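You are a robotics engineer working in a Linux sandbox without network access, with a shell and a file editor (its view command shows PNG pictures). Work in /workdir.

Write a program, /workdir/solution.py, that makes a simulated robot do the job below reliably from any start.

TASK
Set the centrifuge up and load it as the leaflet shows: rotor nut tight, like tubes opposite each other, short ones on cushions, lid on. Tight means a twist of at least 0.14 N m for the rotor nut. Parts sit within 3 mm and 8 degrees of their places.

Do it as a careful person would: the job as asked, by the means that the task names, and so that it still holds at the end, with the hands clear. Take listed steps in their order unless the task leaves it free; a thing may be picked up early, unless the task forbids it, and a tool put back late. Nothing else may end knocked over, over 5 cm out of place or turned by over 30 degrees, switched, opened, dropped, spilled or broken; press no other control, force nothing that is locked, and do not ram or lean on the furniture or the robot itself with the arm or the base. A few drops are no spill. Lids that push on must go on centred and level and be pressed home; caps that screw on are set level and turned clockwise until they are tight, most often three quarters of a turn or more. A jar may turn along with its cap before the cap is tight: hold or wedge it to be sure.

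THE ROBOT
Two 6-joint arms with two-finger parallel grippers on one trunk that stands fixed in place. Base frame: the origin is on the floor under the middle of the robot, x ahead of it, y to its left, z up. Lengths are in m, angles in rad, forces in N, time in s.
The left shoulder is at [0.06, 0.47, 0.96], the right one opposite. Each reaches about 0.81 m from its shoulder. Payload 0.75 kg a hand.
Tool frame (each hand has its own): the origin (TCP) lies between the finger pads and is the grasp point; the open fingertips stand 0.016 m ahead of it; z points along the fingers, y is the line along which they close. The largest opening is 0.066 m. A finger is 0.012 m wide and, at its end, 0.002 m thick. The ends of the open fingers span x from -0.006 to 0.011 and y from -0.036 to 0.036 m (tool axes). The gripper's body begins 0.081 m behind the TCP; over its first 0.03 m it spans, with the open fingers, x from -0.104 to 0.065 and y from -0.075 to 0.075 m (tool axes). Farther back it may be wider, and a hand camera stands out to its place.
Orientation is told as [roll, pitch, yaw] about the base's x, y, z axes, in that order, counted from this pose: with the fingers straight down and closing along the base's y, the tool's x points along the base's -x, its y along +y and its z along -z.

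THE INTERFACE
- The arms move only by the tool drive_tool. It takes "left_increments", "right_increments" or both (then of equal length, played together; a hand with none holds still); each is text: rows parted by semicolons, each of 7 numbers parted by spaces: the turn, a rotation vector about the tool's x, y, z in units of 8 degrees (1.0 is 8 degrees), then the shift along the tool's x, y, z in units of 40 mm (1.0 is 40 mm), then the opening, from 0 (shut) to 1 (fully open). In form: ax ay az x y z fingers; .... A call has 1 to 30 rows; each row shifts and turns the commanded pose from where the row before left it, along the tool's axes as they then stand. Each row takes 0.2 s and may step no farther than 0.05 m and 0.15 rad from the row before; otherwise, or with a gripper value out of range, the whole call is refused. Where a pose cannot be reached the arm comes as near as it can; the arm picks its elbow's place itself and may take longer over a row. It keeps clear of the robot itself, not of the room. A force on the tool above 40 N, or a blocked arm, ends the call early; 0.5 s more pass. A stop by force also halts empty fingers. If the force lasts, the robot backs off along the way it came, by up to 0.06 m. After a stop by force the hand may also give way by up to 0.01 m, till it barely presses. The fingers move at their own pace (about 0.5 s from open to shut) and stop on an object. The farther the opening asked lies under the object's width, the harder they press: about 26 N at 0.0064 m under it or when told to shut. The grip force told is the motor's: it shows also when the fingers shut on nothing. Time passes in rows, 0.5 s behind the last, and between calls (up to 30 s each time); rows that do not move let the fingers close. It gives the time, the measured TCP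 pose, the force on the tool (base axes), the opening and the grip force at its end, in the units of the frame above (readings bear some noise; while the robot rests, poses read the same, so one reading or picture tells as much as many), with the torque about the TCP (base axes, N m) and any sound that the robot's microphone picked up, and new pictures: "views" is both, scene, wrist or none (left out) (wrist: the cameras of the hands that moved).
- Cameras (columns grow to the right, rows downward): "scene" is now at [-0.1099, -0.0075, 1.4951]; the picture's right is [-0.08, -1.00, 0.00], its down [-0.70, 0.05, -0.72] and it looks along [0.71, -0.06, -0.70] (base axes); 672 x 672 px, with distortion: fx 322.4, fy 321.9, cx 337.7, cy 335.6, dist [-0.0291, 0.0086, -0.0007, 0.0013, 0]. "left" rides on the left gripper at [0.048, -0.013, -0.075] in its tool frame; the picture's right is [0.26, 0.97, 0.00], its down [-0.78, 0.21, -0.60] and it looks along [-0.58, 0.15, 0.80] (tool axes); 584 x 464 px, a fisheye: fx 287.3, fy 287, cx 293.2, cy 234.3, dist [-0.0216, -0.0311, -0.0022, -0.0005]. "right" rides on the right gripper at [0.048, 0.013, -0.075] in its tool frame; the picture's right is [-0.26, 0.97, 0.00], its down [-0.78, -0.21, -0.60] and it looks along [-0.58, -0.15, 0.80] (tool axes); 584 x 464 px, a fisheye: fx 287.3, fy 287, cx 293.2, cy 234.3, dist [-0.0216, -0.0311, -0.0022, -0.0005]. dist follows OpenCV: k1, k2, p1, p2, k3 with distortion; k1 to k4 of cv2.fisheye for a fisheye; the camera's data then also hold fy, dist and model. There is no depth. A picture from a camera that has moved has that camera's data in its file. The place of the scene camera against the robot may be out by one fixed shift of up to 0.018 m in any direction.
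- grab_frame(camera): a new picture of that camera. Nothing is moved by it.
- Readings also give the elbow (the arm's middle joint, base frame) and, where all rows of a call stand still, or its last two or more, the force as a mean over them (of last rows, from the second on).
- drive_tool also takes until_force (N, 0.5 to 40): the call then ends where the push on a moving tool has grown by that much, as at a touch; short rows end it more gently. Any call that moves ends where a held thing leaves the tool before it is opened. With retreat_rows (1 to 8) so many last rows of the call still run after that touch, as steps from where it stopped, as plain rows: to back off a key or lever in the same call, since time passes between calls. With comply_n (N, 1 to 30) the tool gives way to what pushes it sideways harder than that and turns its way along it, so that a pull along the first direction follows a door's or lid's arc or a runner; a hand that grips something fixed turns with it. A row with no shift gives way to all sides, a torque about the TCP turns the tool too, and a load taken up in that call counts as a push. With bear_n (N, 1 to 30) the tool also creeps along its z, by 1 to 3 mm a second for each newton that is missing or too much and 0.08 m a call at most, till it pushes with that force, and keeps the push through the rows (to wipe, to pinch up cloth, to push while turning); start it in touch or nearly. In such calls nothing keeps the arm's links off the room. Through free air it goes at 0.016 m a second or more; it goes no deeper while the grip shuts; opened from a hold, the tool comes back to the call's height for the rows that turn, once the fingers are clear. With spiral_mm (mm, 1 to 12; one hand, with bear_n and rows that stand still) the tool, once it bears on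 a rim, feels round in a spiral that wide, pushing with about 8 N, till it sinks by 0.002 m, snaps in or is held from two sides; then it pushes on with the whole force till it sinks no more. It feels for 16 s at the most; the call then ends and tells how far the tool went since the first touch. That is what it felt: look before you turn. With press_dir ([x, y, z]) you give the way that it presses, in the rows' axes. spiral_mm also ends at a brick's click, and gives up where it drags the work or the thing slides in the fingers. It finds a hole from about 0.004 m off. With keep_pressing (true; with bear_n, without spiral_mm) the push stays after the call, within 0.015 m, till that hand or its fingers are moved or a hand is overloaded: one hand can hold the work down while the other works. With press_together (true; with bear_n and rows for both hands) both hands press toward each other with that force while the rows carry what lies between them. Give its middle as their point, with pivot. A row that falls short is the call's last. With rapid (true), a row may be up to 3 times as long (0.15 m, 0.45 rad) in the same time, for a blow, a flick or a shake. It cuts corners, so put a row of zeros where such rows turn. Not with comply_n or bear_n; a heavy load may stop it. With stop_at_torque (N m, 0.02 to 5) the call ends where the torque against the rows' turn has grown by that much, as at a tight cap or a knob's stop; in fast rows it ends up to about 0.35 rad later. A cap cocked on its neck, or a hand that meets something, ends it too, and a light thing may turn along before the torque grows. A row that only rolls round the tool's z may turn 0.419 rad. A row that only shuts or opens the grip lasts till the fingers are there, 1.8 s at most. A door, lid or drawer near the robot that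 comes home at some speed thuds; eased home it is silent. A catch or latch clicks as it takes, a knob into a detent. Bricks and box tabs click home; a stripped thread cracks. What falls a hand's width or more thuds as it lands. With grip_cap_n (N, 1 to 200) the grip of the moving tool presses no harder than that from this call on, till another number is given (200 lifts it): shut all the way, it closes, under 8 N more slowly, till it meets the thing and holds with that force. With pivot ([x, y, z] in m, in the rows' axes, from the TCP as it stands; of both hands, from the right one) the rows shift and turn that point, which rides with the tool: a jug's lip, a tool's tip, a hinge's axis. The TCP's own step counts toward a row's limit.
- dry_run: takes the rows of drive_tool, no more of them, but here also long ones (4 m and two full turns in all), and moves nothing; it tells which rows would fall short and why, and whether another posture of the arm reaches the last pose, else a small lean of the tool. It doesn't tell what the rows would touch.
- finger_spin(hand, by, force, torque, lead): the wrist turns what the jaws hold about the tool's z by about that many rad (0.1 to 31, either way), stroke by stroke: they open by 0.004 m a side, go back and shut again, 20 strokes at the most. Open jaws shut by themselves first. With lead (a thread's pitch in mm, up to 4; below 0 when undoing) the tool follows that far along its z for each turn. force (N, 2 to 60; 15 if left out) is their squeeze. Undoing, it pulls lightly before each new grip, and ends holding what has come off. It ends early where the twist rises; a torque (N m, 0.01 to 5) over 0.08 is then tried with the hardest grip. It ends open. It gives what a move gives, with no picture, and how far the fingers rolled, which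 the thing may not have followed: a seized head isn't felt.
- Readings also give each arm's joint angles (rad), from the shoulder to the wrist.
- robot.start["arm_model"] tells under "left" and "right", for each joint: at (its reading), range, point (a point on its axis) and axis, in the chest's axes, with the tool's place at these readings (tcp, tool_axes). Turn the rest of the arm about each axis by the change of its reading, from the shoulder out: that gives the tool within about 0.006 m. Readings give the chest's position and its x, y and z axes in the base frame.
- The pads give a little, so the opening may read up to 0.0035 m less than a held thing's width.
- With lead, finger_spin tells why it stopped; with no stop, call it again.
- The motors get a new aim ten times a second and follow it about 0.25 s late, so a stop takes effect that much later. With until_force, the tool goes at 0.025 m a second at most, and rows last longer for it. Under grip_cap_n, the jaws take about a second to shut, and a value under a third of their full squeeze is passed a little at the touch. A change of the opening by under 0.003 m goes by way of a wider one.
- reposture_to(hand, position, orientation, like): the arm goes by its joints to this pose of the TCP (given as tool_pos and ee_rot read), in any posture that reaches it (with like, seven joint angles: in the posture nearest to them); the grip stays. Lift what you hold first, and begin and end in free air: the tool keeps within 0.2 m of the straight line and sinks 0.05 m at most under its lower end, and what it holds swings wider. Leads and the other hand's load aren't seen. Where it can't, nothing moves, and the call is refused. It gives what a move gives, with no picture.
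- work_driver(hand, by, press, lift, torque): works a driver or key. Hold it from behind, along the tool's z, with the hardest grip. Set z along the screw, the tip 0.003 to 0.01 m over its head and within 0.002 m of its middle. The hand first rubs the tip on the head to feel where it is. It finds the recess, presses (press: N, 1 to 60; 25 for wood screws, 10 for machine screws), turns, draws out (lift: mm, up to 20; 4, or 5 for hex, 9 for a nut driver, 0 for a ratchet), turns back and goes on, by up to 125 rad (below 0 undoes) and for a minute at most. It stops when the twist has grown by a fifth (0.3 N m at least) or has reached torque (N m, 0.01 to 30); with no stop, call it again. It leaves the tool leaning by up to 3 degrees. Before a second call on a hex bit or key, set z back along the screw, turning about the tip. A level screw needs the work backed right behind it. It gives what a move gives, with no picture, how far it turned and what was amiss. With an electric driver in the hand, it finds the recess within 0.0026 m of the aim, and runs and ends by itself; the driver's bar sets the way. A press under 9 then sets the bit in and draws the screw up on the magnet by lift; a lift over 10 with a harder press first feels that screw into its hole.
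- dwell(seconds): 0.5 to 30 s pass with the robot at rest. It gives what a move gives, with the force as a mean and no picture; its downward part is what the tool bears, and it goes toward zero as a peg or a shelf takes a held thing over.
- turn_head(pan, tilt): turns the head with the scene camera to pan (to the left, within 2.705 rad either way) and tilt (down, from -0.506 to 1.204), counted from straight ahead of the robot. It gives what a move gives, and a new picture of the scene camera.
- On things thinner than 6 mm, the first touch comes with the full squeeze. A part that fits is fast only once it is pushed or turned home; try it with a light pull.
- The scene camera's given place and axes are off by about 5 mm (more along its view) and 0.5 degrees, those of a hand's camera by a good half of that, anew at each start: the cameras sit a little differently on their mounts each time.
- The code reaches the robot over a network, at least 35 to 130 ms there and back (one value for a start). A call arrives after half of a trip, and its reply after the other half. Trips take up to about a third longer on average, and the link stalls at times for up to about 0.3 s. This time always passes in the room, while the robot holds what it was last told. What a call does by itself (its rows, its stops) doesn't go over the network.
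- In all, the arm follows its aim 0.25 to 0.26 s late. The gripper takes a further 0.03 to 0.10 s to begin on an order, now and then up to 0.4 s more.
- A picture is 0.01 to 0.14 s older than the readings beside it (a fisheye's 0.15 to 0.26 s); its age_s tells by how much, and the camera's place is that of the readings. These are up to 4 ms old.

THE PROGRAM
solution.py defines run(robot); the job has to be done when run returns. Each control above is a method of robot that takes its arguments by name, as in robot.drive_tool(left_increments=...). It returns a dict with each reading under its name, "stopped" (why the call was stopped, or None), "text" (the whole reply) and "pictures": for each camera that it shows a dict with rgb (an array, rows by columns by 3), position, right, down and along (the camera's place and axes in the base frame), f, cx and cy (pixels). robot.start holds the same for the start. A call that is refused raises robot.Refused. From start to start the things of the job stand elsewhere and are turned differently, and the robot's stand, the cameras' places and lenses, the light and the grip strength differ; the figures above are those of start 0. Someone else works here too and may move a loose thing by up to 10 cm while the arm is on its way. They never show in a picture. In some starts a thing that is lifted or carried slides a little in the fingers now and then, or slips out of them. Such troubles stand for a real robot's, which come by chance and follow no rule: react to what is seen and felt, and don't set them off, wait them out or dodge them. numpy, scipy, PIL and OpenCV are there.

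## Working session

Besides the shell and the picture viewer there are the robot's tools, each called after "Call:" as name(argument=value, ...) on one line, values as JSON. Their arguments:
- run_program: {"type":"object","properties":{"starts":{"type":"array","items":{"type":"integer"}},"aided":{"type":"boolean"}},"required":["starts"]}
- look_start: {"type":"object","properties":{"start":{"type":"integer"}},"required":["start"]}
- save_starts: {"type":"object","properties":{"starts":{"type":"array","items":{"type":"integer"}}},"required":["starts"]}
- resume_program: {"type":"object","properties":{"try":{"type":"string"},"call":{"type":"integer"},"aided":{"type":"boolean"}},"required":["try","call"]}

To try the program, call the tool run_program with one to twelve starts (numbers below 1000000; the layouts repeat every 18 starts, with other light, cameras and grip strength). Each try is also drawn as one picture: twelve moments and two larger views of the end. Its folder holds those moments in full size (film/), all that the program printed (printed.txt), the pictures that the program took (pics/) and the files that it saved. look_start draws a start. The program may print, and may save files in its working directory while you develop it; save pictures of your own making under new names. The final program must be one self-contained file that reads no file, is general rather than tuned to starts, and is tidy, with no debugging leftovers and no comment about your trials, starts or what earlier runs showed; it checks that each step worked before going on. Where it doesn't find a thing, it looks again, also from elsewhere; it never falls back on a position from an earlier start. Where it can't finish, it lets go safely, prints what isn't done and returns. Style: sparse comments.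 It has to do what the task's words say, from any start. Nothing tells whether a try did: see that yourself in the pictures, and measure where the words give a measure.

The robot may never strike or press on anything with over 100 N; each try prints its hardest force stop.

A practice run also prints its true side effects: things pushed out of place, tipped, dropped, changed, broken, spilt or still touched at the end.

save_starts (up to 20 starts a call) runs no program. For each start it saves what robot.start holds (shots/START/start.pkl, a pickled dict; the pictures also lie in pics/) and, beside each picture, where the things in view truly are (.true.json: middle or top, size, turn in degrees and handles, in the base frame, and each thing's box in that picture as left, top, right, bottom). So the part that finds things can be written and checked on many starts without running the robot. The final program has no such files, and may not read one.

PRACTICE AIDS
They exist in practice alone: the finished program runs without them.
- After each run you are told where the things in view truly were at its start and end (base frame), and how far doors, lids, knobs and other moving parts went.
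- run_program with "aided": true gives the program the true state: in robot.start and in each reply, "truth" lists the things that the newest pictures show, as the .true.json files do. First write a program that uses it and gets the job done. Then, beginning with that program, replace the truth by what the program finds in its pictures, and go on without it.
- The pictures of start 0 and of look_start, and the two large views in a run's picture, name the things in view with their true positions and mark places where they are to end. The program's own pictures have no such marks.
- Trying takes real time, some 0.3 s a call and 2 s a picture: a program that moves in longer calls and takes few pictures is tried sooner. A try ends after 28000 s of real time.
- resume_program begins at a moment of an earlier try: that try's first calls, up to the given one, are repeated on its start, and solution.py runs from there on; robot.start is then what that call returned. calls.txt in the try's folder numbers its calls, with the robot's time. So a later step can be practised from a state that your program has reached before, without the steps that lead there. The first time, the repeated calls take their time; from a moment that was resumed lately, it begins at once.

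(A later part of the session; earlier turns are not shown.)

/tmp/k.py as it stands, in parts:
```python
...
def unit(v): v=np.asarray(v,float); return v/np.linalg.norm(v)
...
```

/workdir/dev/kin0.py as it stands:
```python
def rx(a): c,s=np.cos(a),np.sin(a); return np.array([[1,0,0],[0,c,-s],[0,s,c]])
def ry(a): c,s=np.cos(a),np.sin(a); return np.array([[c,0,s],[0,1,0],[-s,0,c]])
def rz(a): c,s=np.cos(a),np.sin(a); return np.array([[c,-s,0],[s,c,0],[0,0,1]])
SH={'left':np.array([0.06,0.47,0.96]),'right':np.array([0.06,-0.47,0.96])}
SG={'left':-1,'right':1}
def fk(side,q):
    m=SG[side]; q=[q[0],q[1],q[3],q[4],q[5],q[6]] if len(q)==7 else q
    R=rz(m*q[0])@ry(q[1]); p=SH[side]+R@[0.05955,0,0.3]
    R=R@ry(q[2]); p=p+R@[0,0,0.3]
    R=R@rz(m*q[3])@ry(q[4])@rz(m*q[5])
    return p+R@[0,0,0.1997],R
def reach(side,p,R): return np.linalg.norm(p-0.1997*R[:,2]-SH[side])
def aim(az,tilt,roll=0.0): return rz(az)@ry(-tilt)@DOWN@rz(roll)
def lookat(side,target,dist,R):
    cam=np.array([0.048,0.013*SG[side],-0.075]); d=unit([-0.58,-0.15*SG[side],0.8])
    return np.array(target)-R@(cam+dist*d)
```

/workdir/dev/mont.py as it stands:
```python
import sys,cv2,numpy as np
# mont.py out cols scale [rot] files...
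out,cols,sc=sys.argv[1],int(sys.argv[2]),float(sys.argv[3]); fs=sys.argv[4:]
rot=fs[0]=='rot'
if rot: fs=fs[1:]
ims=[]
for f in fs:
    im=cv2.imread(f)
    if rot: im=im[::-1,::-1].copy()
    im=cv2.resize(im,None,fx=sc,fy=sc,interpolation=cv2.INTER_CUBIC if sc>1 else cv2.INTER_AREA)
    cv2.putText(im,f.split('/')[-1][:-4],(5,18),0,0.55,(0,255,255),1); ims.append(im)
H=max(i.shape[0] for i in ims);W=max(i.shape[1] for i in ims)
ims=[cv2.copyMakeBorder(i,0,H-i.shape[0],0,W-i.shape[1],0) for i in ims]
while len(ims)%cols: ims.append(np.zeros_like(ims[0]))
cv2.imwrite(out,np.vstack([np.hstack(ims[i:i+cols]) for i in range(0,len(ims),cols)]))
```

```bash
cd /workdir/runs; ls; cut -c1-160 004*/printed.txt; ls 004*/pics | grep png | tr '\n' ' '
```

```text
002_start1
003_start1
004_start1
still right cmd [ 0.4 -0.2  1. ] err mm [-0.9 -2.9  2.4] rot [-0.09 -0.06 -0.69] F [-3.9 -3.3 -0.7] w 0.066 t 2.9
still right cmd [ 0.4 -0.2  1. ] err mm [-0.8 -2.8  2.5] rot [-0.03 -0.16 -0.69] F [-3.9 -3.  -1.2] w 0.066 t 3.7
still right cmd [ 0.4 -0.2  1. ] err mm [-0.7 -2.6  2.6] rot [ 0.06 -0.09 -0.69] F [-3.2 -1.3 -1.4] w 0.066 t 4.5
[1, 0, 0] [-0.4 -2.6  2.6] [-1.4 -2.6  2.6] [-4.  -2.1 -1.2] 5.4
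[1, 0, 0] [ 0.5 -1.9  2.2] [-1.5 -1.9  2.2] [-3.5 -2.2 -2.6] 6.2
[1, 0, 0] [ 1.3 -1.2  1.8] [-1.7 -1.2  1.8] [-4.2 -2.8 -1.5] 7.0
[1, 0, 0] [ 1.5 -1.2  1.9] [-2.5 -1.2  1.9] [-3.3 -2.4 -1.1] 7.9
[1, 0, 0] [ 3.4 -0.2  2.7] [-1.6 -0.2  2.7] [-3.7 -2.3 -1.2] 8.7
[-1, 0, 0] [ 3.6 -0.2  2.8] [-0.4 -0.2  2.8] [-2.1 -1.2 -1. ] 9.7
[-1, 0, 0] [ 3.6 -0.1  2.8] [ 0.6 -0.1  2.8] [-1.8 -1.7 -0.6] 10.5
[-1, 0, 0] [ 3.6 -0.1  2.7] [ 1.6 -0.1  2.7] [0.6 1.  1. ] 11.3
[-1, 0, 0] [ 3.5 -0.2  2.5] [ 2.5 -0.2  2.5] [0.9 0.6 1.4] 12.2
[-1, 0, 0] [ 2.  -1.1  0.4] [ 2.  -1.1  0.4] [1.1 2.2 1.6] 13.0
[0, 0, -1] [ 1.9 -0.7 -0.3] [ 1.9 -0.7  0.7] [1.9 1.3 0.7] 13.8
[0, 0, -1] [ 1.3 -1.4 -2.2] [ 1.3 -1.4 -0.2] [2.6 1.6 0.1] 14.7
[0, 0, -1] [ 1.2 -1.3 -2.3] [ 1.2 -1.3  0.7] [0.9 1.3 0.6] 15.5
[0, 0, -1] [ 1.6 -0.9 -2.5] [ 1.6 -0.9  1.5] [2.4 1.  1. ] 16.4
[0, 0, -1] [ 1.4 -1.1 -4.3] [ 1.4 -1.1  0.7] [1.8 1.4 2.5] 17.2
[0, 0, 1] [ 1.4 -1.1 -4.4] [ 1.4 -1.1 -0.4] [-0.3 -0.3  0.4] 18.0
[0, 0, 1] [ 1.3 -1.  -4.4] [ 1.3 -1.  -1.4] [-2.4 -1.1 -1.5] 18.9
[0, 0, 1] [ 1.  -1.2 -4.3] [ 1.  -1.2 -2.3] [-1.1 -0.7 -1.3] 19.7
[0, 0, 1] [ 0.5 -1.4 -4.1] [ 0.5 -1.4 -3.1] [-1.8 -2.2 -2.6] 20.6
[0, 0, 1] [ 0.5 -1.3 -3.8] [ 0.5 -1.3 -3.8] [-2.5 -2.9 -2.6] 21.6
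[0, 1, 0] [ 0.7 -1.1 -2.7] [ 0.7 -2.1 -2.7] [-3.3 -3.1 -2. ] 22.5
[0, 1, 0] [ 1.   0.3 -0.9] [ 1.  -1.7 -0.9] [-2.3 -1.3 -2.6] 23.3
[0, 1, 0] [ 0.8  1.3 -0.6] [ 0.8 -1.7 -0.6] [-2.9 -3.5 -2.4] 24.2
[0, 1, 0] [0.9 1.9 0.9] [ 0.9 -2.1  0.9] [-4.3 -3.4 -2.1] 25.0
[0, 1, 0] [0.6 3.4 2.1] [ 0.6 -1.6  2.1] [-3.6 -2.3 -1.7] 25.8
cent0 right cmd [ 0.36   -0.1798  0.9251] err mm [ 2.9 -0.4  3.3] rot [ 0.09 -0.37 -0.4 ] F [0.1 1.3 0.6] w 0.066 t 27.5
cent1 right cmd [ 0.3751 -0.1768  0.88  ] err mm [0.4 1.7 0.8] rot [-0.2   0.06 -0.02] F [ 1.6  1.8 -0.9] w 0.066 t 29.1
cent2 right cmd [ 0.4085 -0.1487  0.9014] err mm [-0.  -0.2  3.2] rot [ 0.  -0.6  0. ] F [-5.2 -4.  -1. ] w 0.066 t 31.1
cent3 right cmd [ 0.4051 -0.125   0.88  ] err mm [  0.8  -2.7 -14.3] rot [-1.49  1.09  0.01] F [ 4.8  4.1 -0.3] w 0.066 t 33.4
cent4 right cmd [ 0.4358 -0.18    0.88  ] err mm [ -1.3  -0.3 -13.3] rot [-1.01  1.11  0.05] F [ 3.9  3.6 -1.4] w 0.066 t 37.1
cent5 right cmd [ 0.4248 -0.1487  0.88  ] err mm [ 0.7 -2.4  1.8] rot [-0.06 -0.2   0.17] F [-2.4 -3.3  0.6] w 0.066 t 39.7
cent6 right cmd [ 0.3981 -0.1653  0.88  ] err mm [  1.2  -2.1 -10.5] rot [-1.05  0.91 -0.07] F [ 3.7  2.7 -1.1] w 0.066 t 41.4
cent7 right cmd [ 0.4357 -0.1415  0.88  ] err mm [0.1 0.4 1.4] rot [ 0.05 -0.48 -0.15] F [-5.9 -4.2 -0.5] w 0.066 t 43.6
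cent8 right cmd [ 0.4207 -0.0857  0.88  ] err mm [  0.3  -2.6 -16.9] rot [-1.4   1.28 -0.06] F [ 5.8  4.3 -1.2] w 0.066 t 47.2
cent9 right cmd [ 0.4772 -0.1874  0.88  ] err mm [ -1.2  -0.1 -14.9] rot [-1.01  1.48 -0.17] F [ 4.8  3.1 -0.5] w 0.066 t 53.2
spindle right cmd [ 0.425 -0.158  0.825] err mm [2.7 0.5 6.2] rot [ 0.33 -0.39  0.  ] F [1.5 0.5 2.2] w 0.066 t 60.0
lid0 right cmd [ 0.35 -0.4   0.95] err mm [ 1.9  2.9 -4. ] rot [0.18 0.56 0.34] F [ 3.5  1.2 -0.3] w 0.066 t 64.0
lid1 right cmd [ 0.36 -0.42  0.84] err mm [2.8 3.4 5.1] rot [ 0.55 -0.77 -0.09] F [0.9 0.8 2.1] w 0.066 t 65.8
tubes0 right cmd [ 0.5  -0.42  0.86] err mm [-0.4  2.7  0.7] rot [ 0.51 -0.29  0.17] F [-4.1 -0.9 -0.8] w 0.066 t 67.8
tubes1 right cmd [ 0.53 -0.41  0.82] err mm [2.4 0.1 4.8] rot [ 0.66 -0.4  -0.08] F [ 1.  -0.6  1.2] w 0.066 t 69.4
hand0 left cmd [0.35 0.14 1.02] err mm [-1.   2.3 -5. ] rot [ 0.92 -0.12 -0.11] F [-3.4  4.3 -3.2] w 0.0658 t 78.6
hand0s left cmd [0.35 0.14 1.02] err mm [-1.   2.3 -5. ] rot [ 0.92 -0.12 -0.11] F [-3.4  4.3 -3.2] w 0.0658 t 78.6
hand1 left cmd [0.35 0.14 1.02] err mm [-1.1  1.9 -4.6] rot [ 0.97 -0.11  0.29] F [-2.2  2.7 -2.2] w 0.0658 t 82.6
hand1s left cmd [0.35 0.14 1.02] err mm [-1.1  1.9 -4.6] rot [ 0.97 -0.11  0.29] F [-2.2  2.7 -2.2] w 0.0658 t 82.6
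Lcent0 left cmd [ 0.3345 -0.0299  0.92  ] err mm [ 2.9  2.6 -3.4] rot [ 1.08 -0.55  0.12] F [ 1.  -0.2  1.7] w 0.0658 t 89.4
Lcent1 left cmd [ 0.3509 -0.0888  0.92  ] err mm [ 1.4  6.1 -9.9] rot [ 1.41 -0.43 -0.11] F [-3.   6.5 -0.2] w 0.0658 t 91.2
rot0 left cmd [0.3629 0.2135 0.8811] err mm [  0.4   2.1 -12.5] rot [ 1.77  0.25 -0.24] F [ 3.6 -3.7 -1.4] w 0.0658 t 94.0
rot1 left cmd [0.4114 0.1876 0.8656] err mm [-1.1  3.6 -3.3] rot [ 0.97 -0.17  0.08] F [-5.   5.2 -0.1] w 0.0658 t 96.0
rot2 left cmd [0.3513 0.2251 0.86  ] err mm [ 0.2  4.1 -9.7] rot [1.89 0.78 0.05] F [ 3.7 -3.5 -2. ] w 0.0658 t 98.6
rot3 left cmd [0.4059 0.1538 0.86  ] err mm [-1.9  4.5 -3.1] rot [ 1.09 -0.32 -0.22] F [-4.7  3.9 -0.9] w 0.0658 t 101.6
rot4 left cmd [0.4258 0.229  0.86  ] err mm [ -1.7   3.3 -13.8] rot [1.76 1.05 0.24] F [ 3.8 -3.  -1.2] w 0.0658 t 105.9
rot5 left cmd [0.3331 0.168  0.86  ] err mm [ 0.4  6.8 -3.3] rot [ 1.05 -0.41  0.2 ] F [-0.2  4.1  1.7] w 0.0658 t 109.8
nut left cmd [0.4   0.355 0.79 ] err mm [-2.4  3.3  1. ] rot [ 0.75 -0.4   0.12] F [-4.7  1.8  1.6] w 0.0658 t 113.6
000_left.png 000_right.png 000_scene.png 036_right.png 038_right.png 040_right.png 043_right.png 045_right.png 048_right.png 050_right.png 052_right.png 055_right.png 058_right.png 063_right.png 067_right.png 069_right.png 071_right.png 074_right.png 079_right.png 080_scene.png 082_right.png 083_scene.png 087_left.png 089_left.png 091_left.png 094_left.png 096_left.png 099_left.png 101_left.png 104_left.png 107_left.png 
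```

```bash
cd /workdir; P=runs/004_start1/pics; python3 dev/mont.py v/a.png 3 1.1 rot $P/036_right.png $P/038_right.png $P/040_right.png $P/050_right.png $P/052_right.png $P/063_right.png  $P/069_right.png $P/074_right.png $P/087_left.png;  python3 dev/mont.py v/b.png 2 1.2 rot $P/079_right.png $P/082_right.png $P/104_left.png $P/107_left.png
```

```text
(no output)
```

View /workdir/v/a.png

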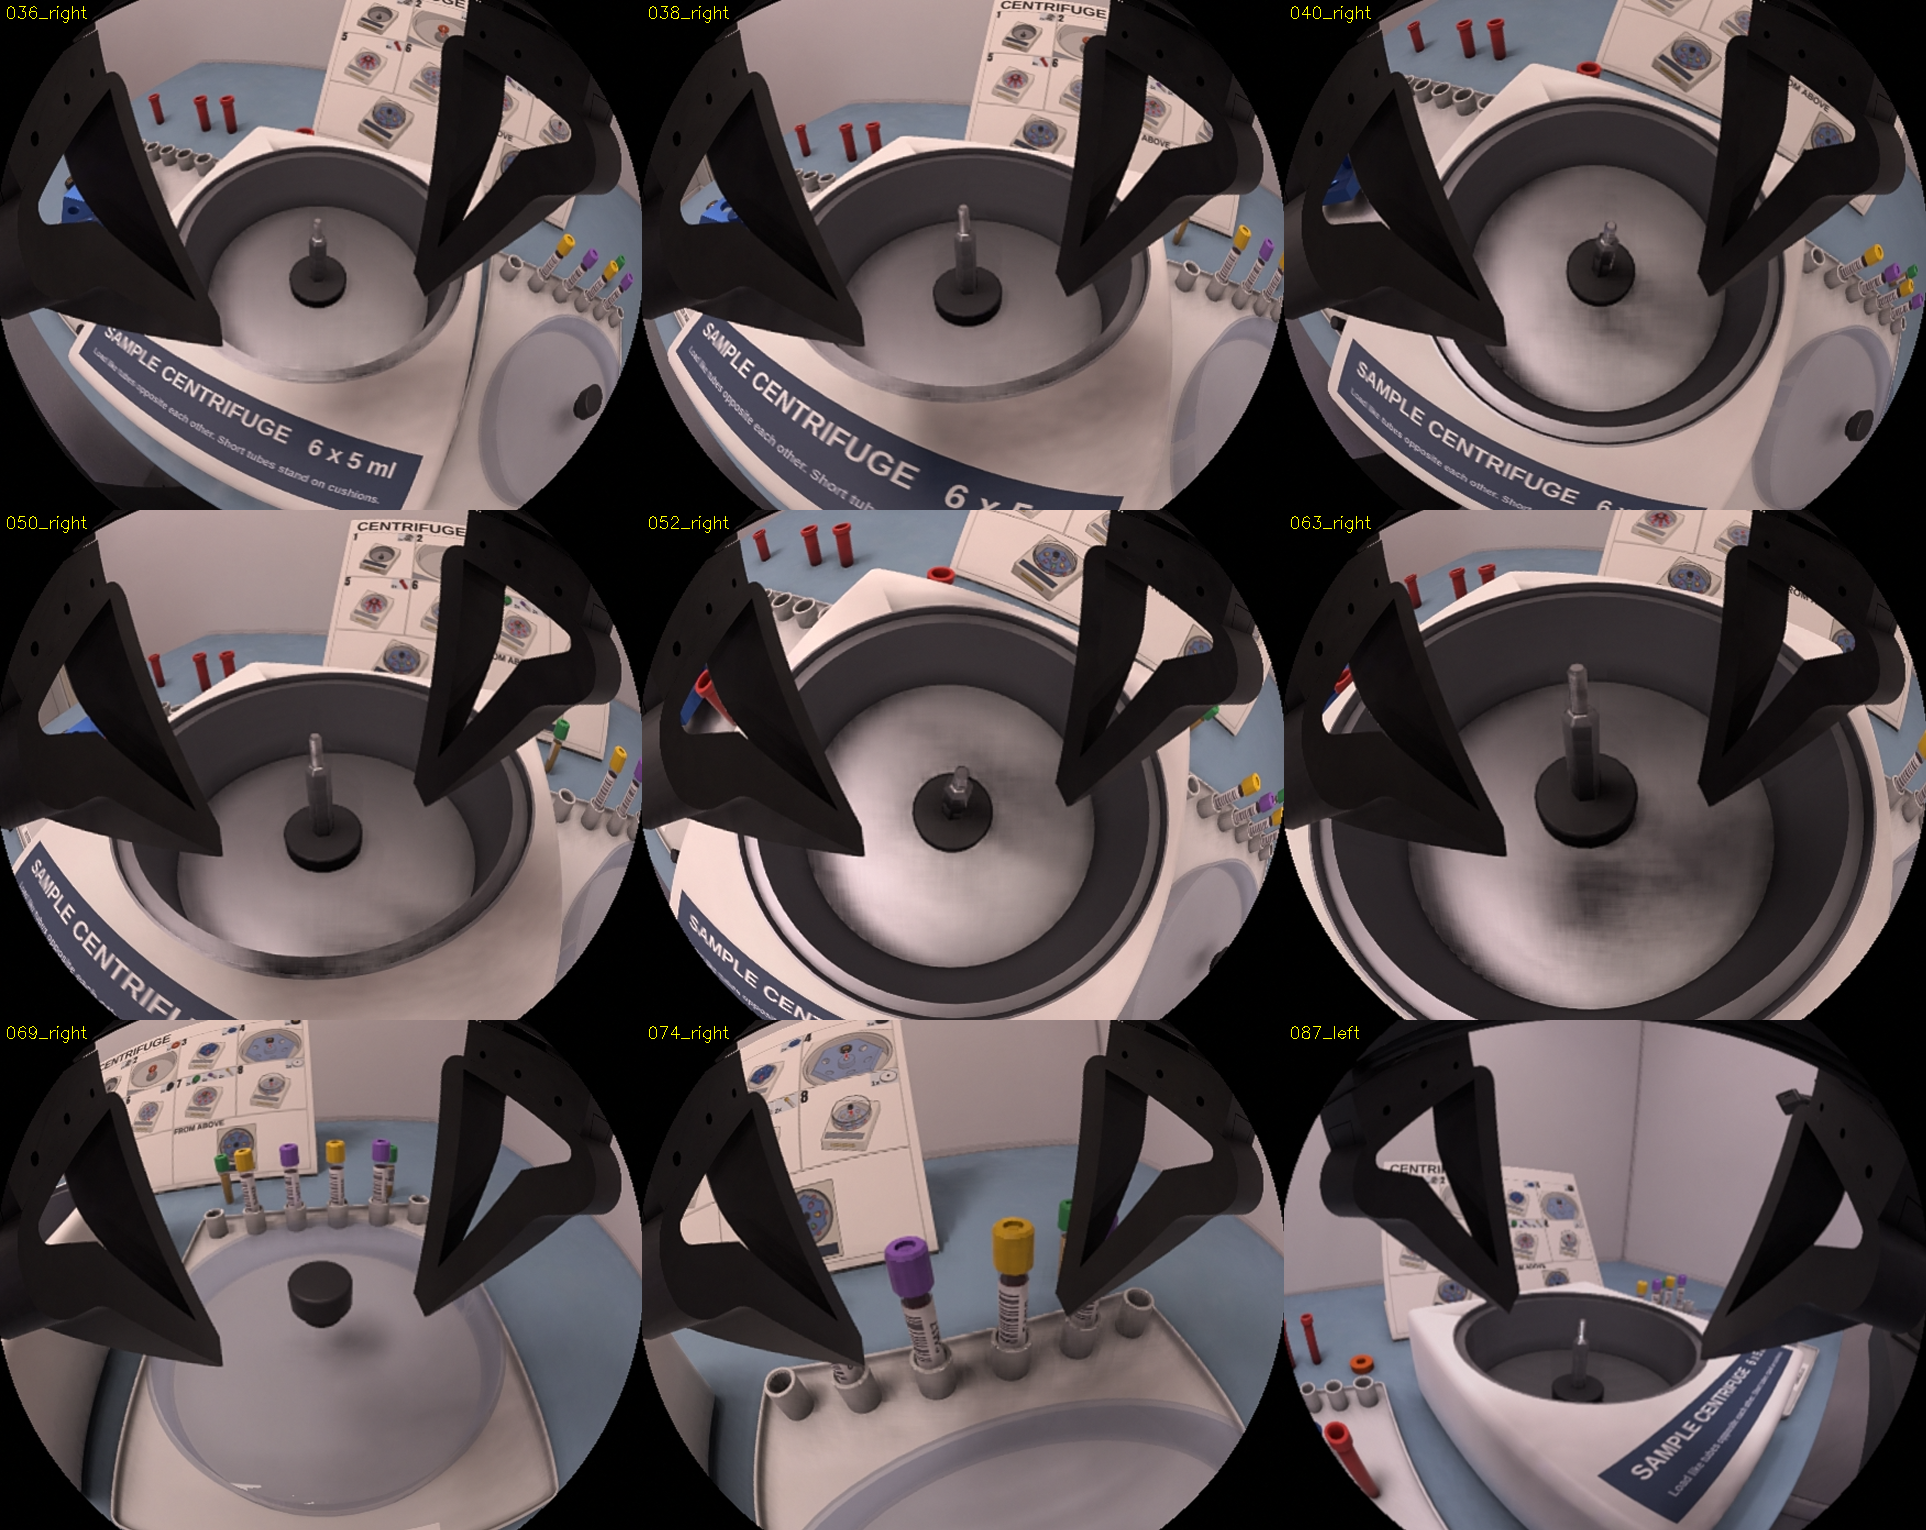

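View /workdir/v/b.png

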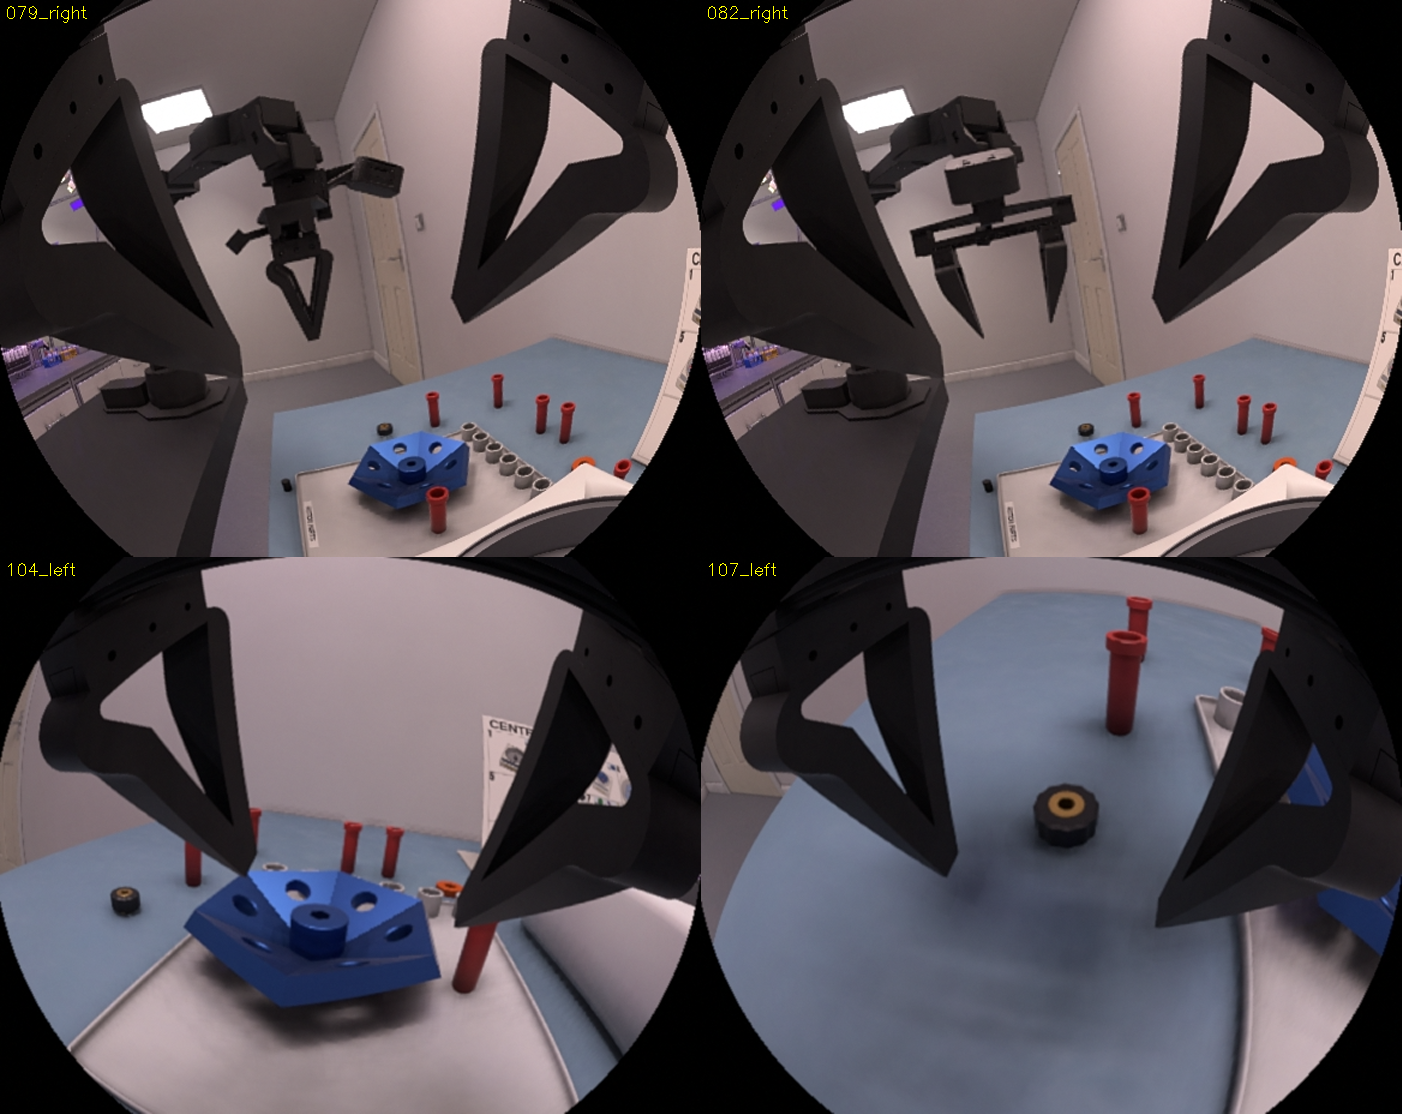

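```bash
cd /workdir/dev && cat > vis0.py <<'E'
from scipy.optimize import least_squares
from scipy.ndimage import map_coordinates, gaussian_filter
class Cam:
    def __init__(s,pic):
        s.rgb=pic['rgb']; s.k=np.array(pic['dist'],float); s.fish=pic['model']=='fisheye'
        s.f=np.array([pic['f'],pic['fy']]); s.c=np.array([pic['cx'],pic['cy']])
        s.p=np.array(pic['position'],float)
        u,_,vt=np.linalg.svd(np.column_stack([pic['right'],pic['down'],pic['along']])); s.R=u@vt
        s.img=gaussian_filter(s.rgb.astype(np.float32),(0.7,0.7,0))
    def pc(s,X):
        k=s.k
        if s.fish:
            r=np.hypot(X[...,0],X[...,1])+1e-12; t=np.arctan2(r,X[...,2]); t=np.minimum(t,1.5); t2=t*t
            return X[...,:2]*(t*(1+t2*(k[0]+t2*(k[1]+t2*(k[2]+t2*k[3]))))/r)[...,None]*s.f+s.c
        x,y=X[...,0]/X[...,2],X[...,1]/X[...,2]; r2=x*x+y*y; d=1+r2*(k[0]+r2*(k[1]+r2*k[4]))
        return np.stack([x*d+2*k[2]*x*y+k[3]*(r2+2*x*x),y*d+k[2]*(r2+2*y*y)+2*k[3]*x*y],-1)*s.f+s.c
    def proj(s,P): return s.pc((np.asarray(P,float)-s.p)@s.R)
    def rayc(s,uv):
        m=(np.asarray(uv,float)-s.c)/s.f; k=s.k
        if s.fish:
            d=np.linalg.norm(m,axis=-1)+1e-12; t=d.copy()
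            for _ in range(12): t2=t*t; t=d/(1+t2*(k[0]+t2*(k[1]+t2*(k[2]+t2*k[3]))))
            return np.concatenate([m*(np.sin(t)/d)[...,None],np.cos(t)[...,None]],-1)
        X=np.concatenate([m,np.ones(m.shape[:-1]+(1,))],-1)
        for _ in range(8): X[...,:2]+=m-(s.pc(X)-s.c)/s.f
        return X/np.linalg.norm(X,axis=-1,keepdims=True)
    def ray(s,uv): return s.rayc(uv)@s.R.T
    def onz(s,uv,z):
        d=s.ray(uv); return s.p+d*((z-s.p[2])/d[...,2])[...,None]
def circ(r,z,n=72,c=(0,0)):
    a=np.arange(n)*2*np.pi/n
    return np.stack([c[0]+r*np.cos(a),c[1]+r*np.sin(a),np.full(n,z)],1)
def pic_of(r): return list(r['pictures'].values())[0]
def crop(cam,c,h,sc,pts=(),grid=True,gain=1.0):
    x0,y0=int(c[0]-h),int(c[1]-h)
    M=np.array([[sc,0,-x0*sc+(sc-1)/2],[0,sc,-y0*sc+(sc-1)/2]],float)
    im=cv2.warpAffine(np.clip(255*(cam.rgb[...,::-1]/255.)**(1/gain),0,255).astype(np.uint8),M,(int(2*h*sc),int(2*h*sc)),flags=cv2.INTER_CUBIC)
    for i,p in enumerate(pts):
        for q in np.atleast_2d(p):
            if np.all(np.isfinite(q)): cv2.circle(im,tuple((M@[q[0],q[1],1]*16).astype(int)),16,[(0,255,0),(0,255,255),(255,255,0),(255,0,255)][i%4],-1,cv2.LINE_AA,4)
    if grid:
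        st=10 if h<=70 else 20 if h<150 else 50
        for x in range((x0//st+1)*st,x0+2*h,st): u=int(M[0]@[x,0,1]); cv2.line(im,(u,0),(u,8),(0,255,255)); cv2.putText(im,str(x),(u-12,20),0,0.35,(0,255,255))
        for y in range((y0//st+1)*st,y0+2*h,st): u=int(M[1]@[0,y,1]); cv2.line(im,(0,u),(8,u),(0,255,255)); cv2.putText(im,str(y),(10,u+4),0,0.35,(0,255,255))
    return im
def tile(ims,cols,out):
    ims=list(ims)
    while len(ims)%cols: ims.append(np.zeros_like(ims[0]))
    cv2.imwrite(out,np.vstack([np.hstack(ims[i:i+cols]) for i in range(0,len(ims),cols)]))
E
cat lib0.py kin0.py vis0.py > d0.py
cat > /tmp/a.py <<'E'
import sys; sys.path.insert(0,'/workdir/dev')
from d0 import *
log=pickle.load(open('/workdir/runs/004_start1/log.pkl','rb'))
C={t:Cam(pic_of(g)) for t,g,*_ in log}
tile([crop(C['spindle'],(315,255),95,5,gain=1.6),crop(C['cent7'],(295,205),48,10,gain=1.6)[:950,:950],crop(C['cent7'],(300,340),48,10,gain=1.6)[:950,:950],crop(C['cent7'],(300,50),48,10,gain=1.6)[:950,:950]],2,'/workdir/v/a.png')
E
python3 /tmp/a.py
```

```text
(no output)
```

View /workdir/v/a.png

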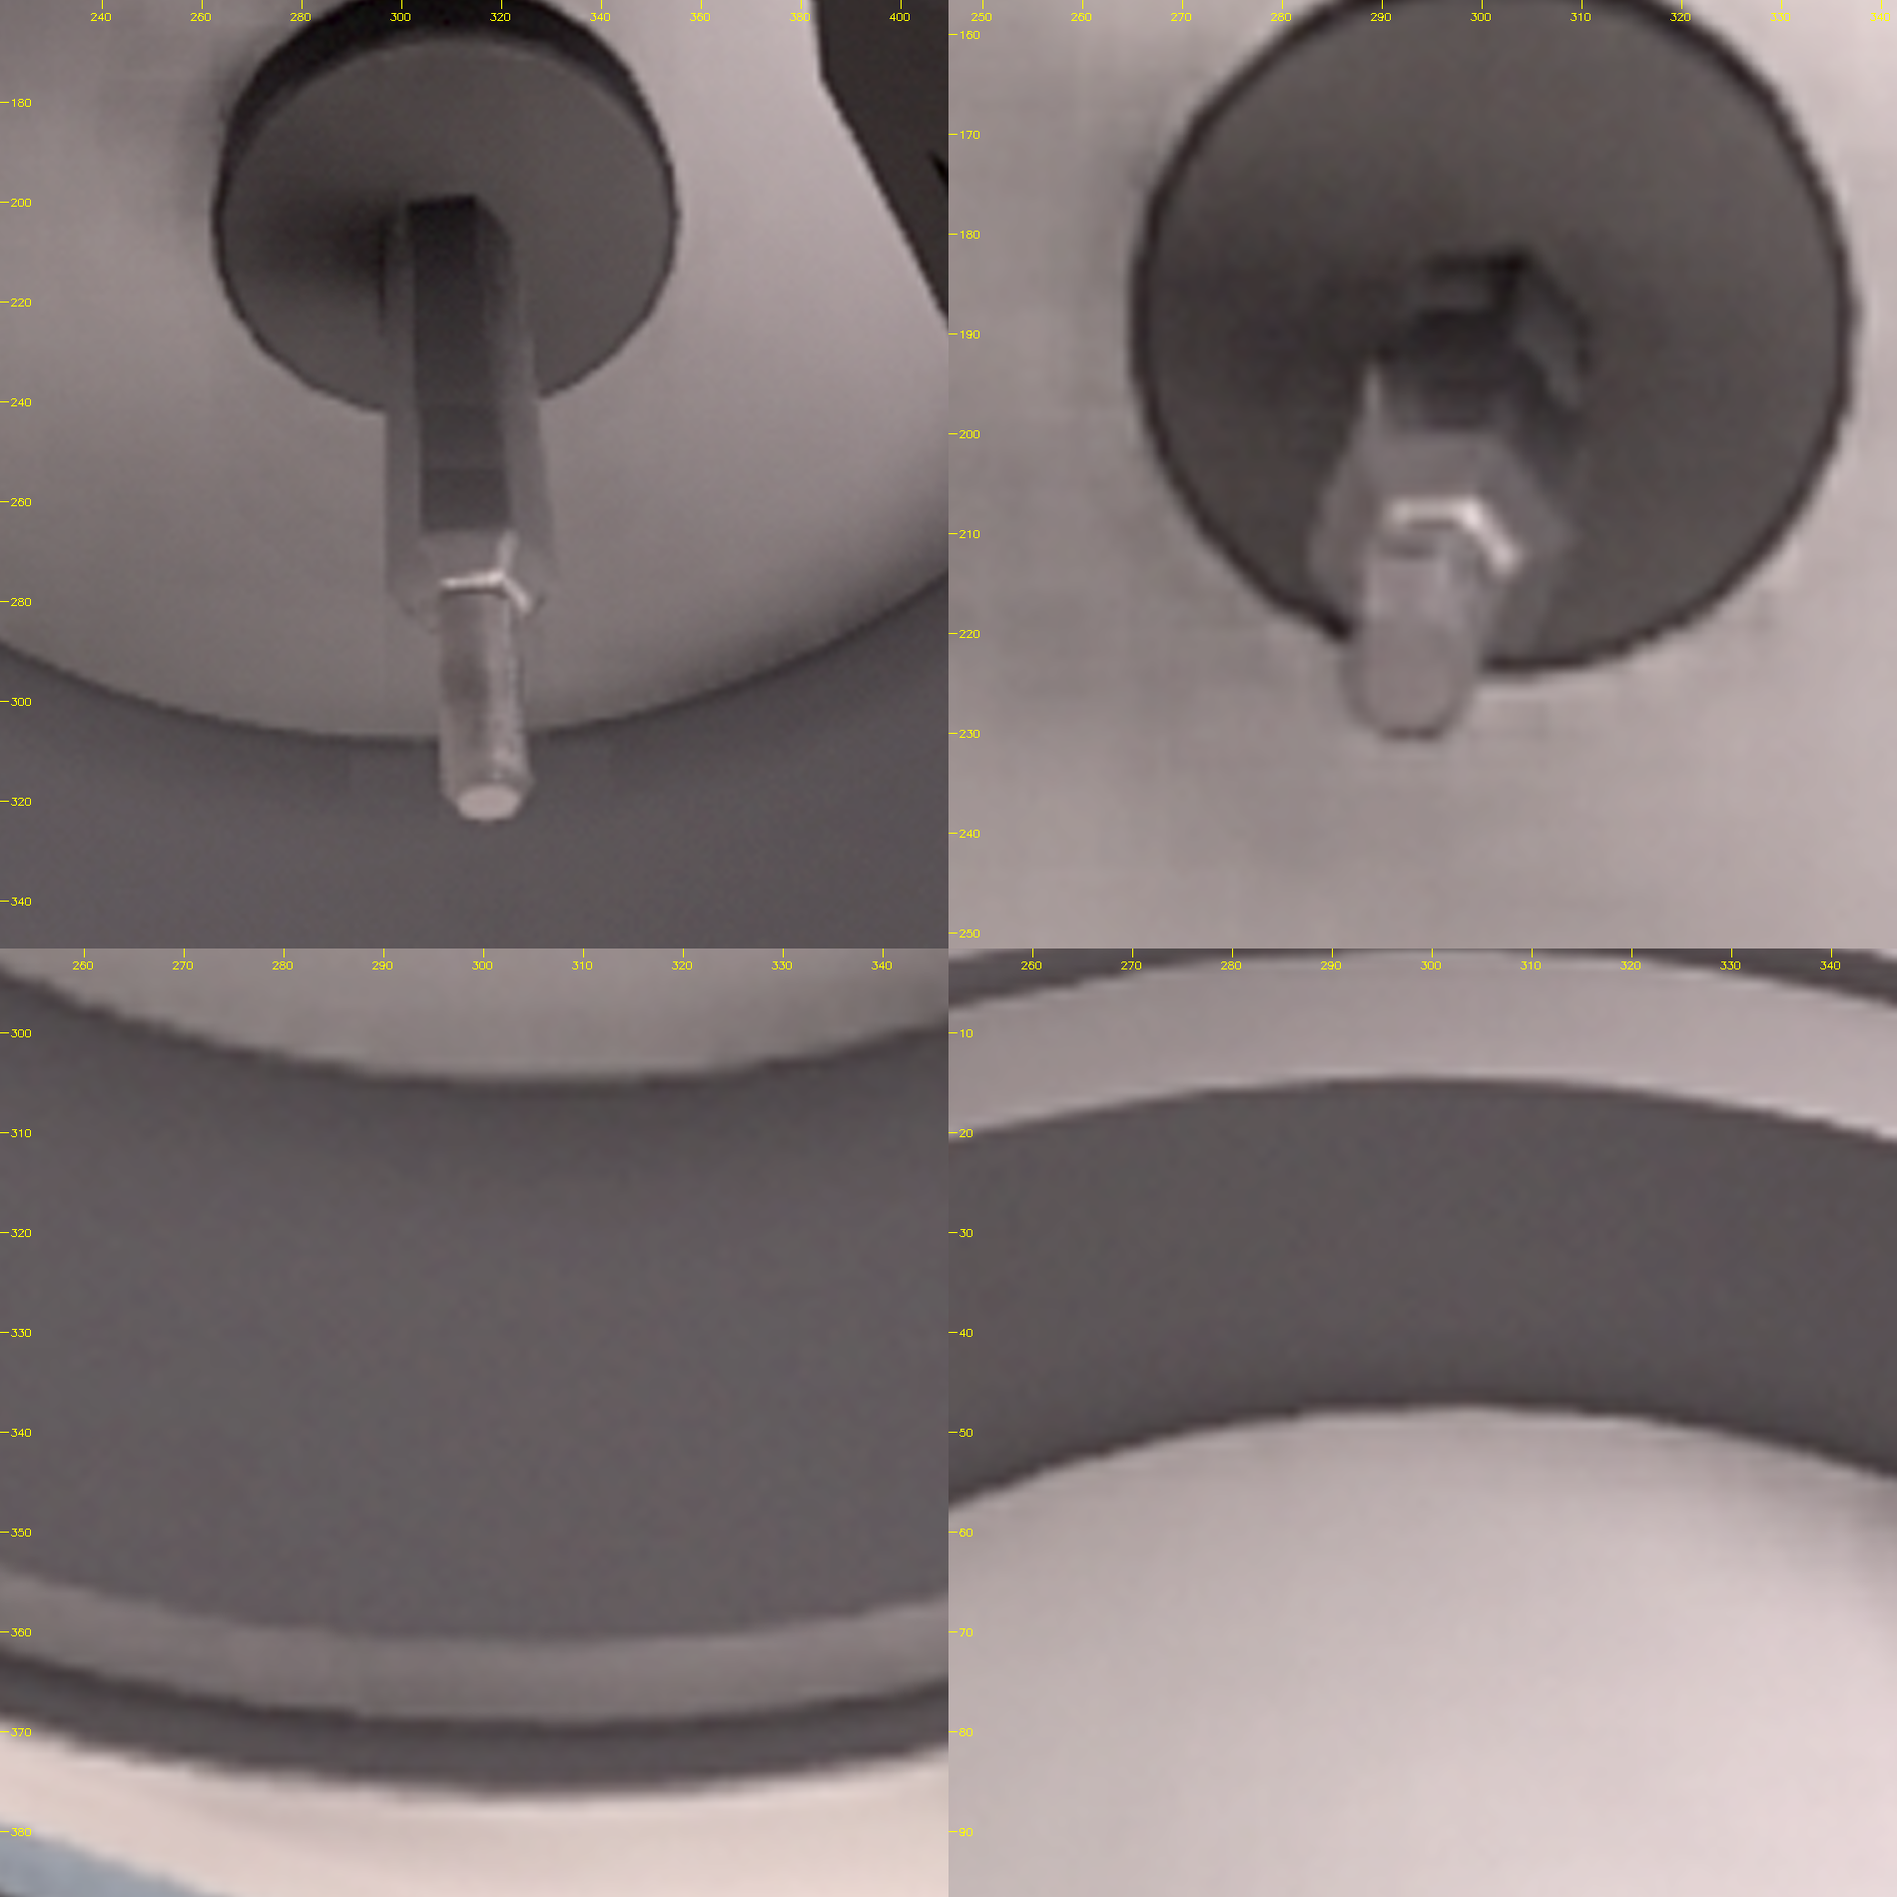

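```bash
cd /workdir/dev && cat > fit0.py <<'E'
from d0 import *
def finger_mask(cam):
    g=cam.img.max(2); m=(g<0.0)
    yy,xx=np.mgrid[:g.shape[0],:g.shape[1]]
    if not cam.fish: return m
    m|=np.hypot(xx-cam.c[0],yy-cam.c[1])>282
    return m|getattr(cam,'fm',False)
def edges(cam,feat,uv,n,pol,span,mask,minstep=0.08):
    s=np.arange(-span-1.5,span+1.51,0.5)
    pts=uv[:,None]+s[None,:,None]*n[:,None]
    prof=map_coordinates(feat,[pts[...,1],pts[...,0]],order=1,mode='nearest')
    d=(prof[:,2:]-prof[:,:-2]); d=np.where(pol[:,None]==0,np.abs(d),d*pol[:,None]); s=s[1:-1]
    pk=np.zeros_like(d); pk[:,1:-1]=np.where((d[:,1:-1]>=d[:,2:])&(d[:,1:-1]>=d[:,:-2]),d[:,1:-1],0)
    sc=np.minimum(pk,0.25)*np.exp(-0.5*(s/span)**2*1.5)
    j=np.clip(sc.argmax(1),1,len(s)-2); i=np.arange(len(j))
    a,b,c=d[i,j-1],d[i,j],d[i,j+1]
    off=s[j]+0.5*np.clip(0.5*(a-c)/np.minimum(a-2*b+c,-1e-6),-1,1)
    q=uv+off[:,None]*n
    H,W=feat.shape
    ok=(pk[i,j]>minstep/3)&(q[:,0]>2)&(q[:,0]<W-3)&(q[:,1]>2)&(q[:,1]<H-3)
    qi=np.clip(q.round().astype(int),0,[W-1,H-1]); ok&=~mask[qi[:,1],qi[:,0]]
    return q,ok
def setpose(cam,x):
    cam.R=Rot.from_rotvec(x[:3]).as_matrix()@cam.R0; cam.p=cam.p0+x[3:6]
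def normals(cam,P,T):
    uv=cam.proj(P); t=cam.proj(P+1e-4*T)-uv; t/=np.linalg.norm(t,axis=1,keepdims=True)+1e-12
    return uv,np.stack([-t[:,1],t[:,0]],1)
def coarse(cam,model,g,rng=0.12):
    P,T,pol,vis=model(g,cam.p); P,T,pol=P[vis],T[vis],pol[vis]
    f=gaussian_filter(cam.feat,2.5); gy,gx=np.gradient(f); gx[cam.mask]=0; gy[cam.mask]=0
    best=(-1,None); H,W=f.shape; R0=cam.R.copy()
    for c in np.arange(-0.06,0.061,0.03):
     for a in np.arange(-rng,rng,0.012):
      for b in np.arange(-rng,rng,0.012):
        cam.R=R0@Rot.from_rotvec([a,b,c]).as_matrix(); uv,n=normals(cam,P,T)
        i=np.clip(uv.round().astype(int),0,[W-1,H-1]); d=gx[i[:,1],i[:,0]]*n[:,0]+gy[i[:,1],i[:,0]]*n[:,1]
        s=np.clip(np.where(pol==0,abs(d),d*pol),-0.03,0.05).sum()
        if s>best[0]: best=(s,cam.R.copy())
    cam.R=best[1]
def bundle(cams,model,g0,gs,spans,x=None,ps=0.01,rs=0.06,extra=None):
    names=list(g0); ng=len(names); gv=np.array([g0[k] for k in names],float); gp=gv.copy(); gsig=np.array([gs.get(k,1e-6) for k in names])
    X=np.array([[*Rot.from_matrix(c.R@c.R0.T).as_rotvec(),*(c.p-c.p0)] for c in cams])
    for span in spans:
        obs=[]
        for c,x in zip(cams,X):
            setpose(c,x); P,T,pol,vis=model(dict(zip(names,gv)),c.p); uv,n=normals(c,P,T)
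            q,ok=edges(c,c.feat,uv,n,pol,span,c.mask); ok&=vis; obs.append((q,n,ok)); c.obs=(q,ok,uv,vis)
        def res(i,gv,x):
            c=cams[i]; setpose(c,x); P=model(dict(zip(names,gv)),c.p)[0]; q,n,ok=obs[i]
            r=((c.proj(P[ok])-q[ok])*n[ok]).sum(1)
            return np.concatenate([r,extra(c,dict(zip(names,gv)))]) if extra else r
        for it in range(3):
            N=ng+6*len(cams); A=np.zeros((N,N)); b=np.zeros(N); allr=[]
            for i in range(len(cams)):
                r=res(i,gv,X[i]); J=np.zeros((len(r),N))
                for k in range(ng):
                    if gsig[k]>1e-5: d=gv.copy(); d[k]+=1e-5; J[:,k]=(res(i,d,X[i])-r)/1e-5
                for k in range(6): d=X[i].copy(); d[k]+=1e-5; J[:,ng+6*i+k]=(res(i,gv,d)-r)/1e-5
                w=1/(1+(r/max(0.4,span/4))**2)**2; A+=J.T@(J*w[:,None]); b+=J.T@(w*r); allr.append(r)
            sig=np.concatenate([gsig]+[[rs]*3+[ps]*3]*len(cams)); cur=np.concatenate([gv-gp,X.ravel()])
            A+=np.diag(1/sig**2); b+=cur/sig**2; d=-np.linalg.solve(A,b); gv+=d[:ng]; X+=d[ng:].reshape(-1,6)
    for c,x in zip(cams,X): setpose(c,x)
    print('med',[round(float(np.median(abs(r))),2) for r in allr],[len(r) for r in allr])
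    return dict(zip(names,gv)),X
def prep(cam,feat=None):
    cam.R0,cam.p0=cam.R.copy(),cam.p.copy(); cam.feat=np.log(cam.img.mean(2)+12) if feat is None else feat; cam.mask=finger_mask(cam); return cam
def ring(r,z,n,pol,vis=None):
    P=circ(r,z,n); T=np.stack([-P[:,1],P[:,0],0*P[:,0]],1)/r
    return P,T,np.full(n,pol),np.ones(n,bool) if vis is None else vis(P)
def line(a,b,n,pol):
    a,b=np.array(a,float),np.array(b,float); t=(np.arange(n)+0.5)/n
    return a+t[:,None]*(b-a),np.tile(unit(b-a),(n,1)),np.full(n,pol),np.ones(n,bool)
def join(cs,R=np.eye(3),p=np.zeros(3)):
    P,T,pol,vis=[np.concatenate(x) for x in zip(*cs)]
    return P@R.T+p,T@R.T,pol,vis
def static_mask(cams):
    S=np.array([c.img.max(2) for c in cams]); m=(np.percentile(S,85,axis=0)<62)
    return cv2.dilate(cv2.morphologyEx(m.astype(np.uint8),cv2.MORPH_OPEN,np.ones((3,3))),np.ones((9,9)))>0
E
cat > /tmp/a.py <<'E'
import sys; sys.path.insert(0,'/workdir/dev')
from fit0 import *
log=pickle.load(open('/workdir/runs/004_start1/log.pkl','rb'))
C={t:Cam(pic_of(g)) for t,g,*_ in log}
for pre in (['cent','spindle','lid','tubes'],['Lcent','rot','nut']):
    cs=[c for t,c in C.items() if any(t.startswith(p) for p in pre)]; m=static_mask(cs)
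    for c in cs: c.fm=m
cams=[prep(c) for t,c in C.items() if 'cent' in t or t=='spindle']
Rb=rz(np.radians(3)); pb=np.array([0.425,-0.136,0.74])+Rb@[0.025,0,0]
def model(g,cp):
    c=Rb.T@(cp-pb)
    def through(P,r,z):
        t=(z-P[:,2])/(c[2]-P[:,2]); Q=P+t[:,None]*(c-P); return np.hypot(Q[:,0],Q[:,1])<r-0.002
    H=0.108
    below=lambda P: through(P,g['r1'],H)&through(P,g['r2'],g['z2'])
    cs=[ring(g['r1'],H,90,1,lambda P:(P[:,:2]@c[:2])<g['r1']**2*0.9),ring(g['r2'],g['z2'],90,1,lambda P:through(P,g['r1'],H)&((P[:,:2]@c[:2])<g['r2']**2*0.9)),ring(g['r2'],g['z3'],90,-1,below),
      ring(g['r4'],g['z4'],36,1,lambda P:below(P)&((P[:,:2]@c[:2])<g['r4']**2*0.9)),ring(g['r4'],g['z3'],36,1,lambda P:below(P)&((P[:,:2]@c[:2])>g['r4']**2*1.1))]
    K=[[g['x0'],-g['ly'],H],[g['x1'],-g['ly'],H],[g['x1'],g['ly'],H],[g['x0'],g['ly'],H]]
    cs+=[line(K[i],K[(i+1)%4],[8,30][i%2],1) for i in range(4)]
    return join(cs,Rb,pb)
if __name__=='__main__':
    g=dict(r1=0.102,r2=0.096,z2=0.102,z3=0.03,r4=0.022,z4=0.04,x0=-0.158,x1=-0.122,ly=0.098)
    for c in cams: coarse(c,model,g)
    gs={k:0.01 for k in g}; gs['r1']=0.002
    g,X=bundle(cams,model,g,gs,[10,10,8,6,6,4,4,3,2,2])
    print({k:round(v*1000,2) for k,v in g.items()}); print(np.c_[np.degrees(X[:,:3]),X[:,3:]*1000].round(1))
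    pickle.dump((g,X),open('/tmp/cent.pkl','wb'))
    tile([crop(c,(292,232),280,1.1,[c.obs[2][c.obs[3]]],grid=False)[50:570] for c in [cams[i] for i in (0,2,7,8,10,11)]],3,'/workdir/v/a.png')
E
cp /tmp/a.py cfit.py; time python3 cfit.py
```

```text
med [0.1, 0.1, 0.12, 0.13, 0.14, 0.11, 0.09, 0.14, 0.12, 0.12, 0.16, 0.16, 0.3] [212, 193, 277, 230, 230, 245, 176, 247, 211, 217, 203, 200, 143]
{'r1': np.float64(102.68), 'r2': np.float64(95.21), 'z2': np.float64(101.68), 'z3': np.float64(39.2), 'r4': np.float64(23.04), 'z4': np.float64(49.89), 'x0': np.float64(-155.01), 'x1': np.float64(-116.29), 'ly': np.float64(102.96)}
[[ 0.8 -1.3  0.4  1.   3.7  1.3]
 [ 0.7 -1.5  0.4  0.7  4.1  2.9]
 [ 0.8 -1.4  0.3 -1.   2.2  0.1]
 [ 0.5 -1.4  0.4  0.7  0.9  2.4]
 [ 0.8 -1.2  0.3 -2.8  4.9  2.7]
 [ 0.7 -1.4  0.3 -0.4  3.2  2.1]
 [ 0.6 -1.5  0.4  0.5  4.2  3.4]
 [ 0.7 -1.4  0.3 -1.6  2.4  0.8]
 [ 0.3 -1.1  0.6 -0.4 -1.9  3.4]
 [ 0.7 -0.9  0.4 -5.3  4.2  3.3]
 [ 0.6 -1.4  1.7  0.9  2.2  3.2]
 [ 1.  -3.6 -3.9 -1.9 -3.8  6.3]
 [-1.1 -2.9 -5.4  1.7  1.1 -1.1]]
real	0m16.209s
user	0m22.031s
sys	0m0.340s
```

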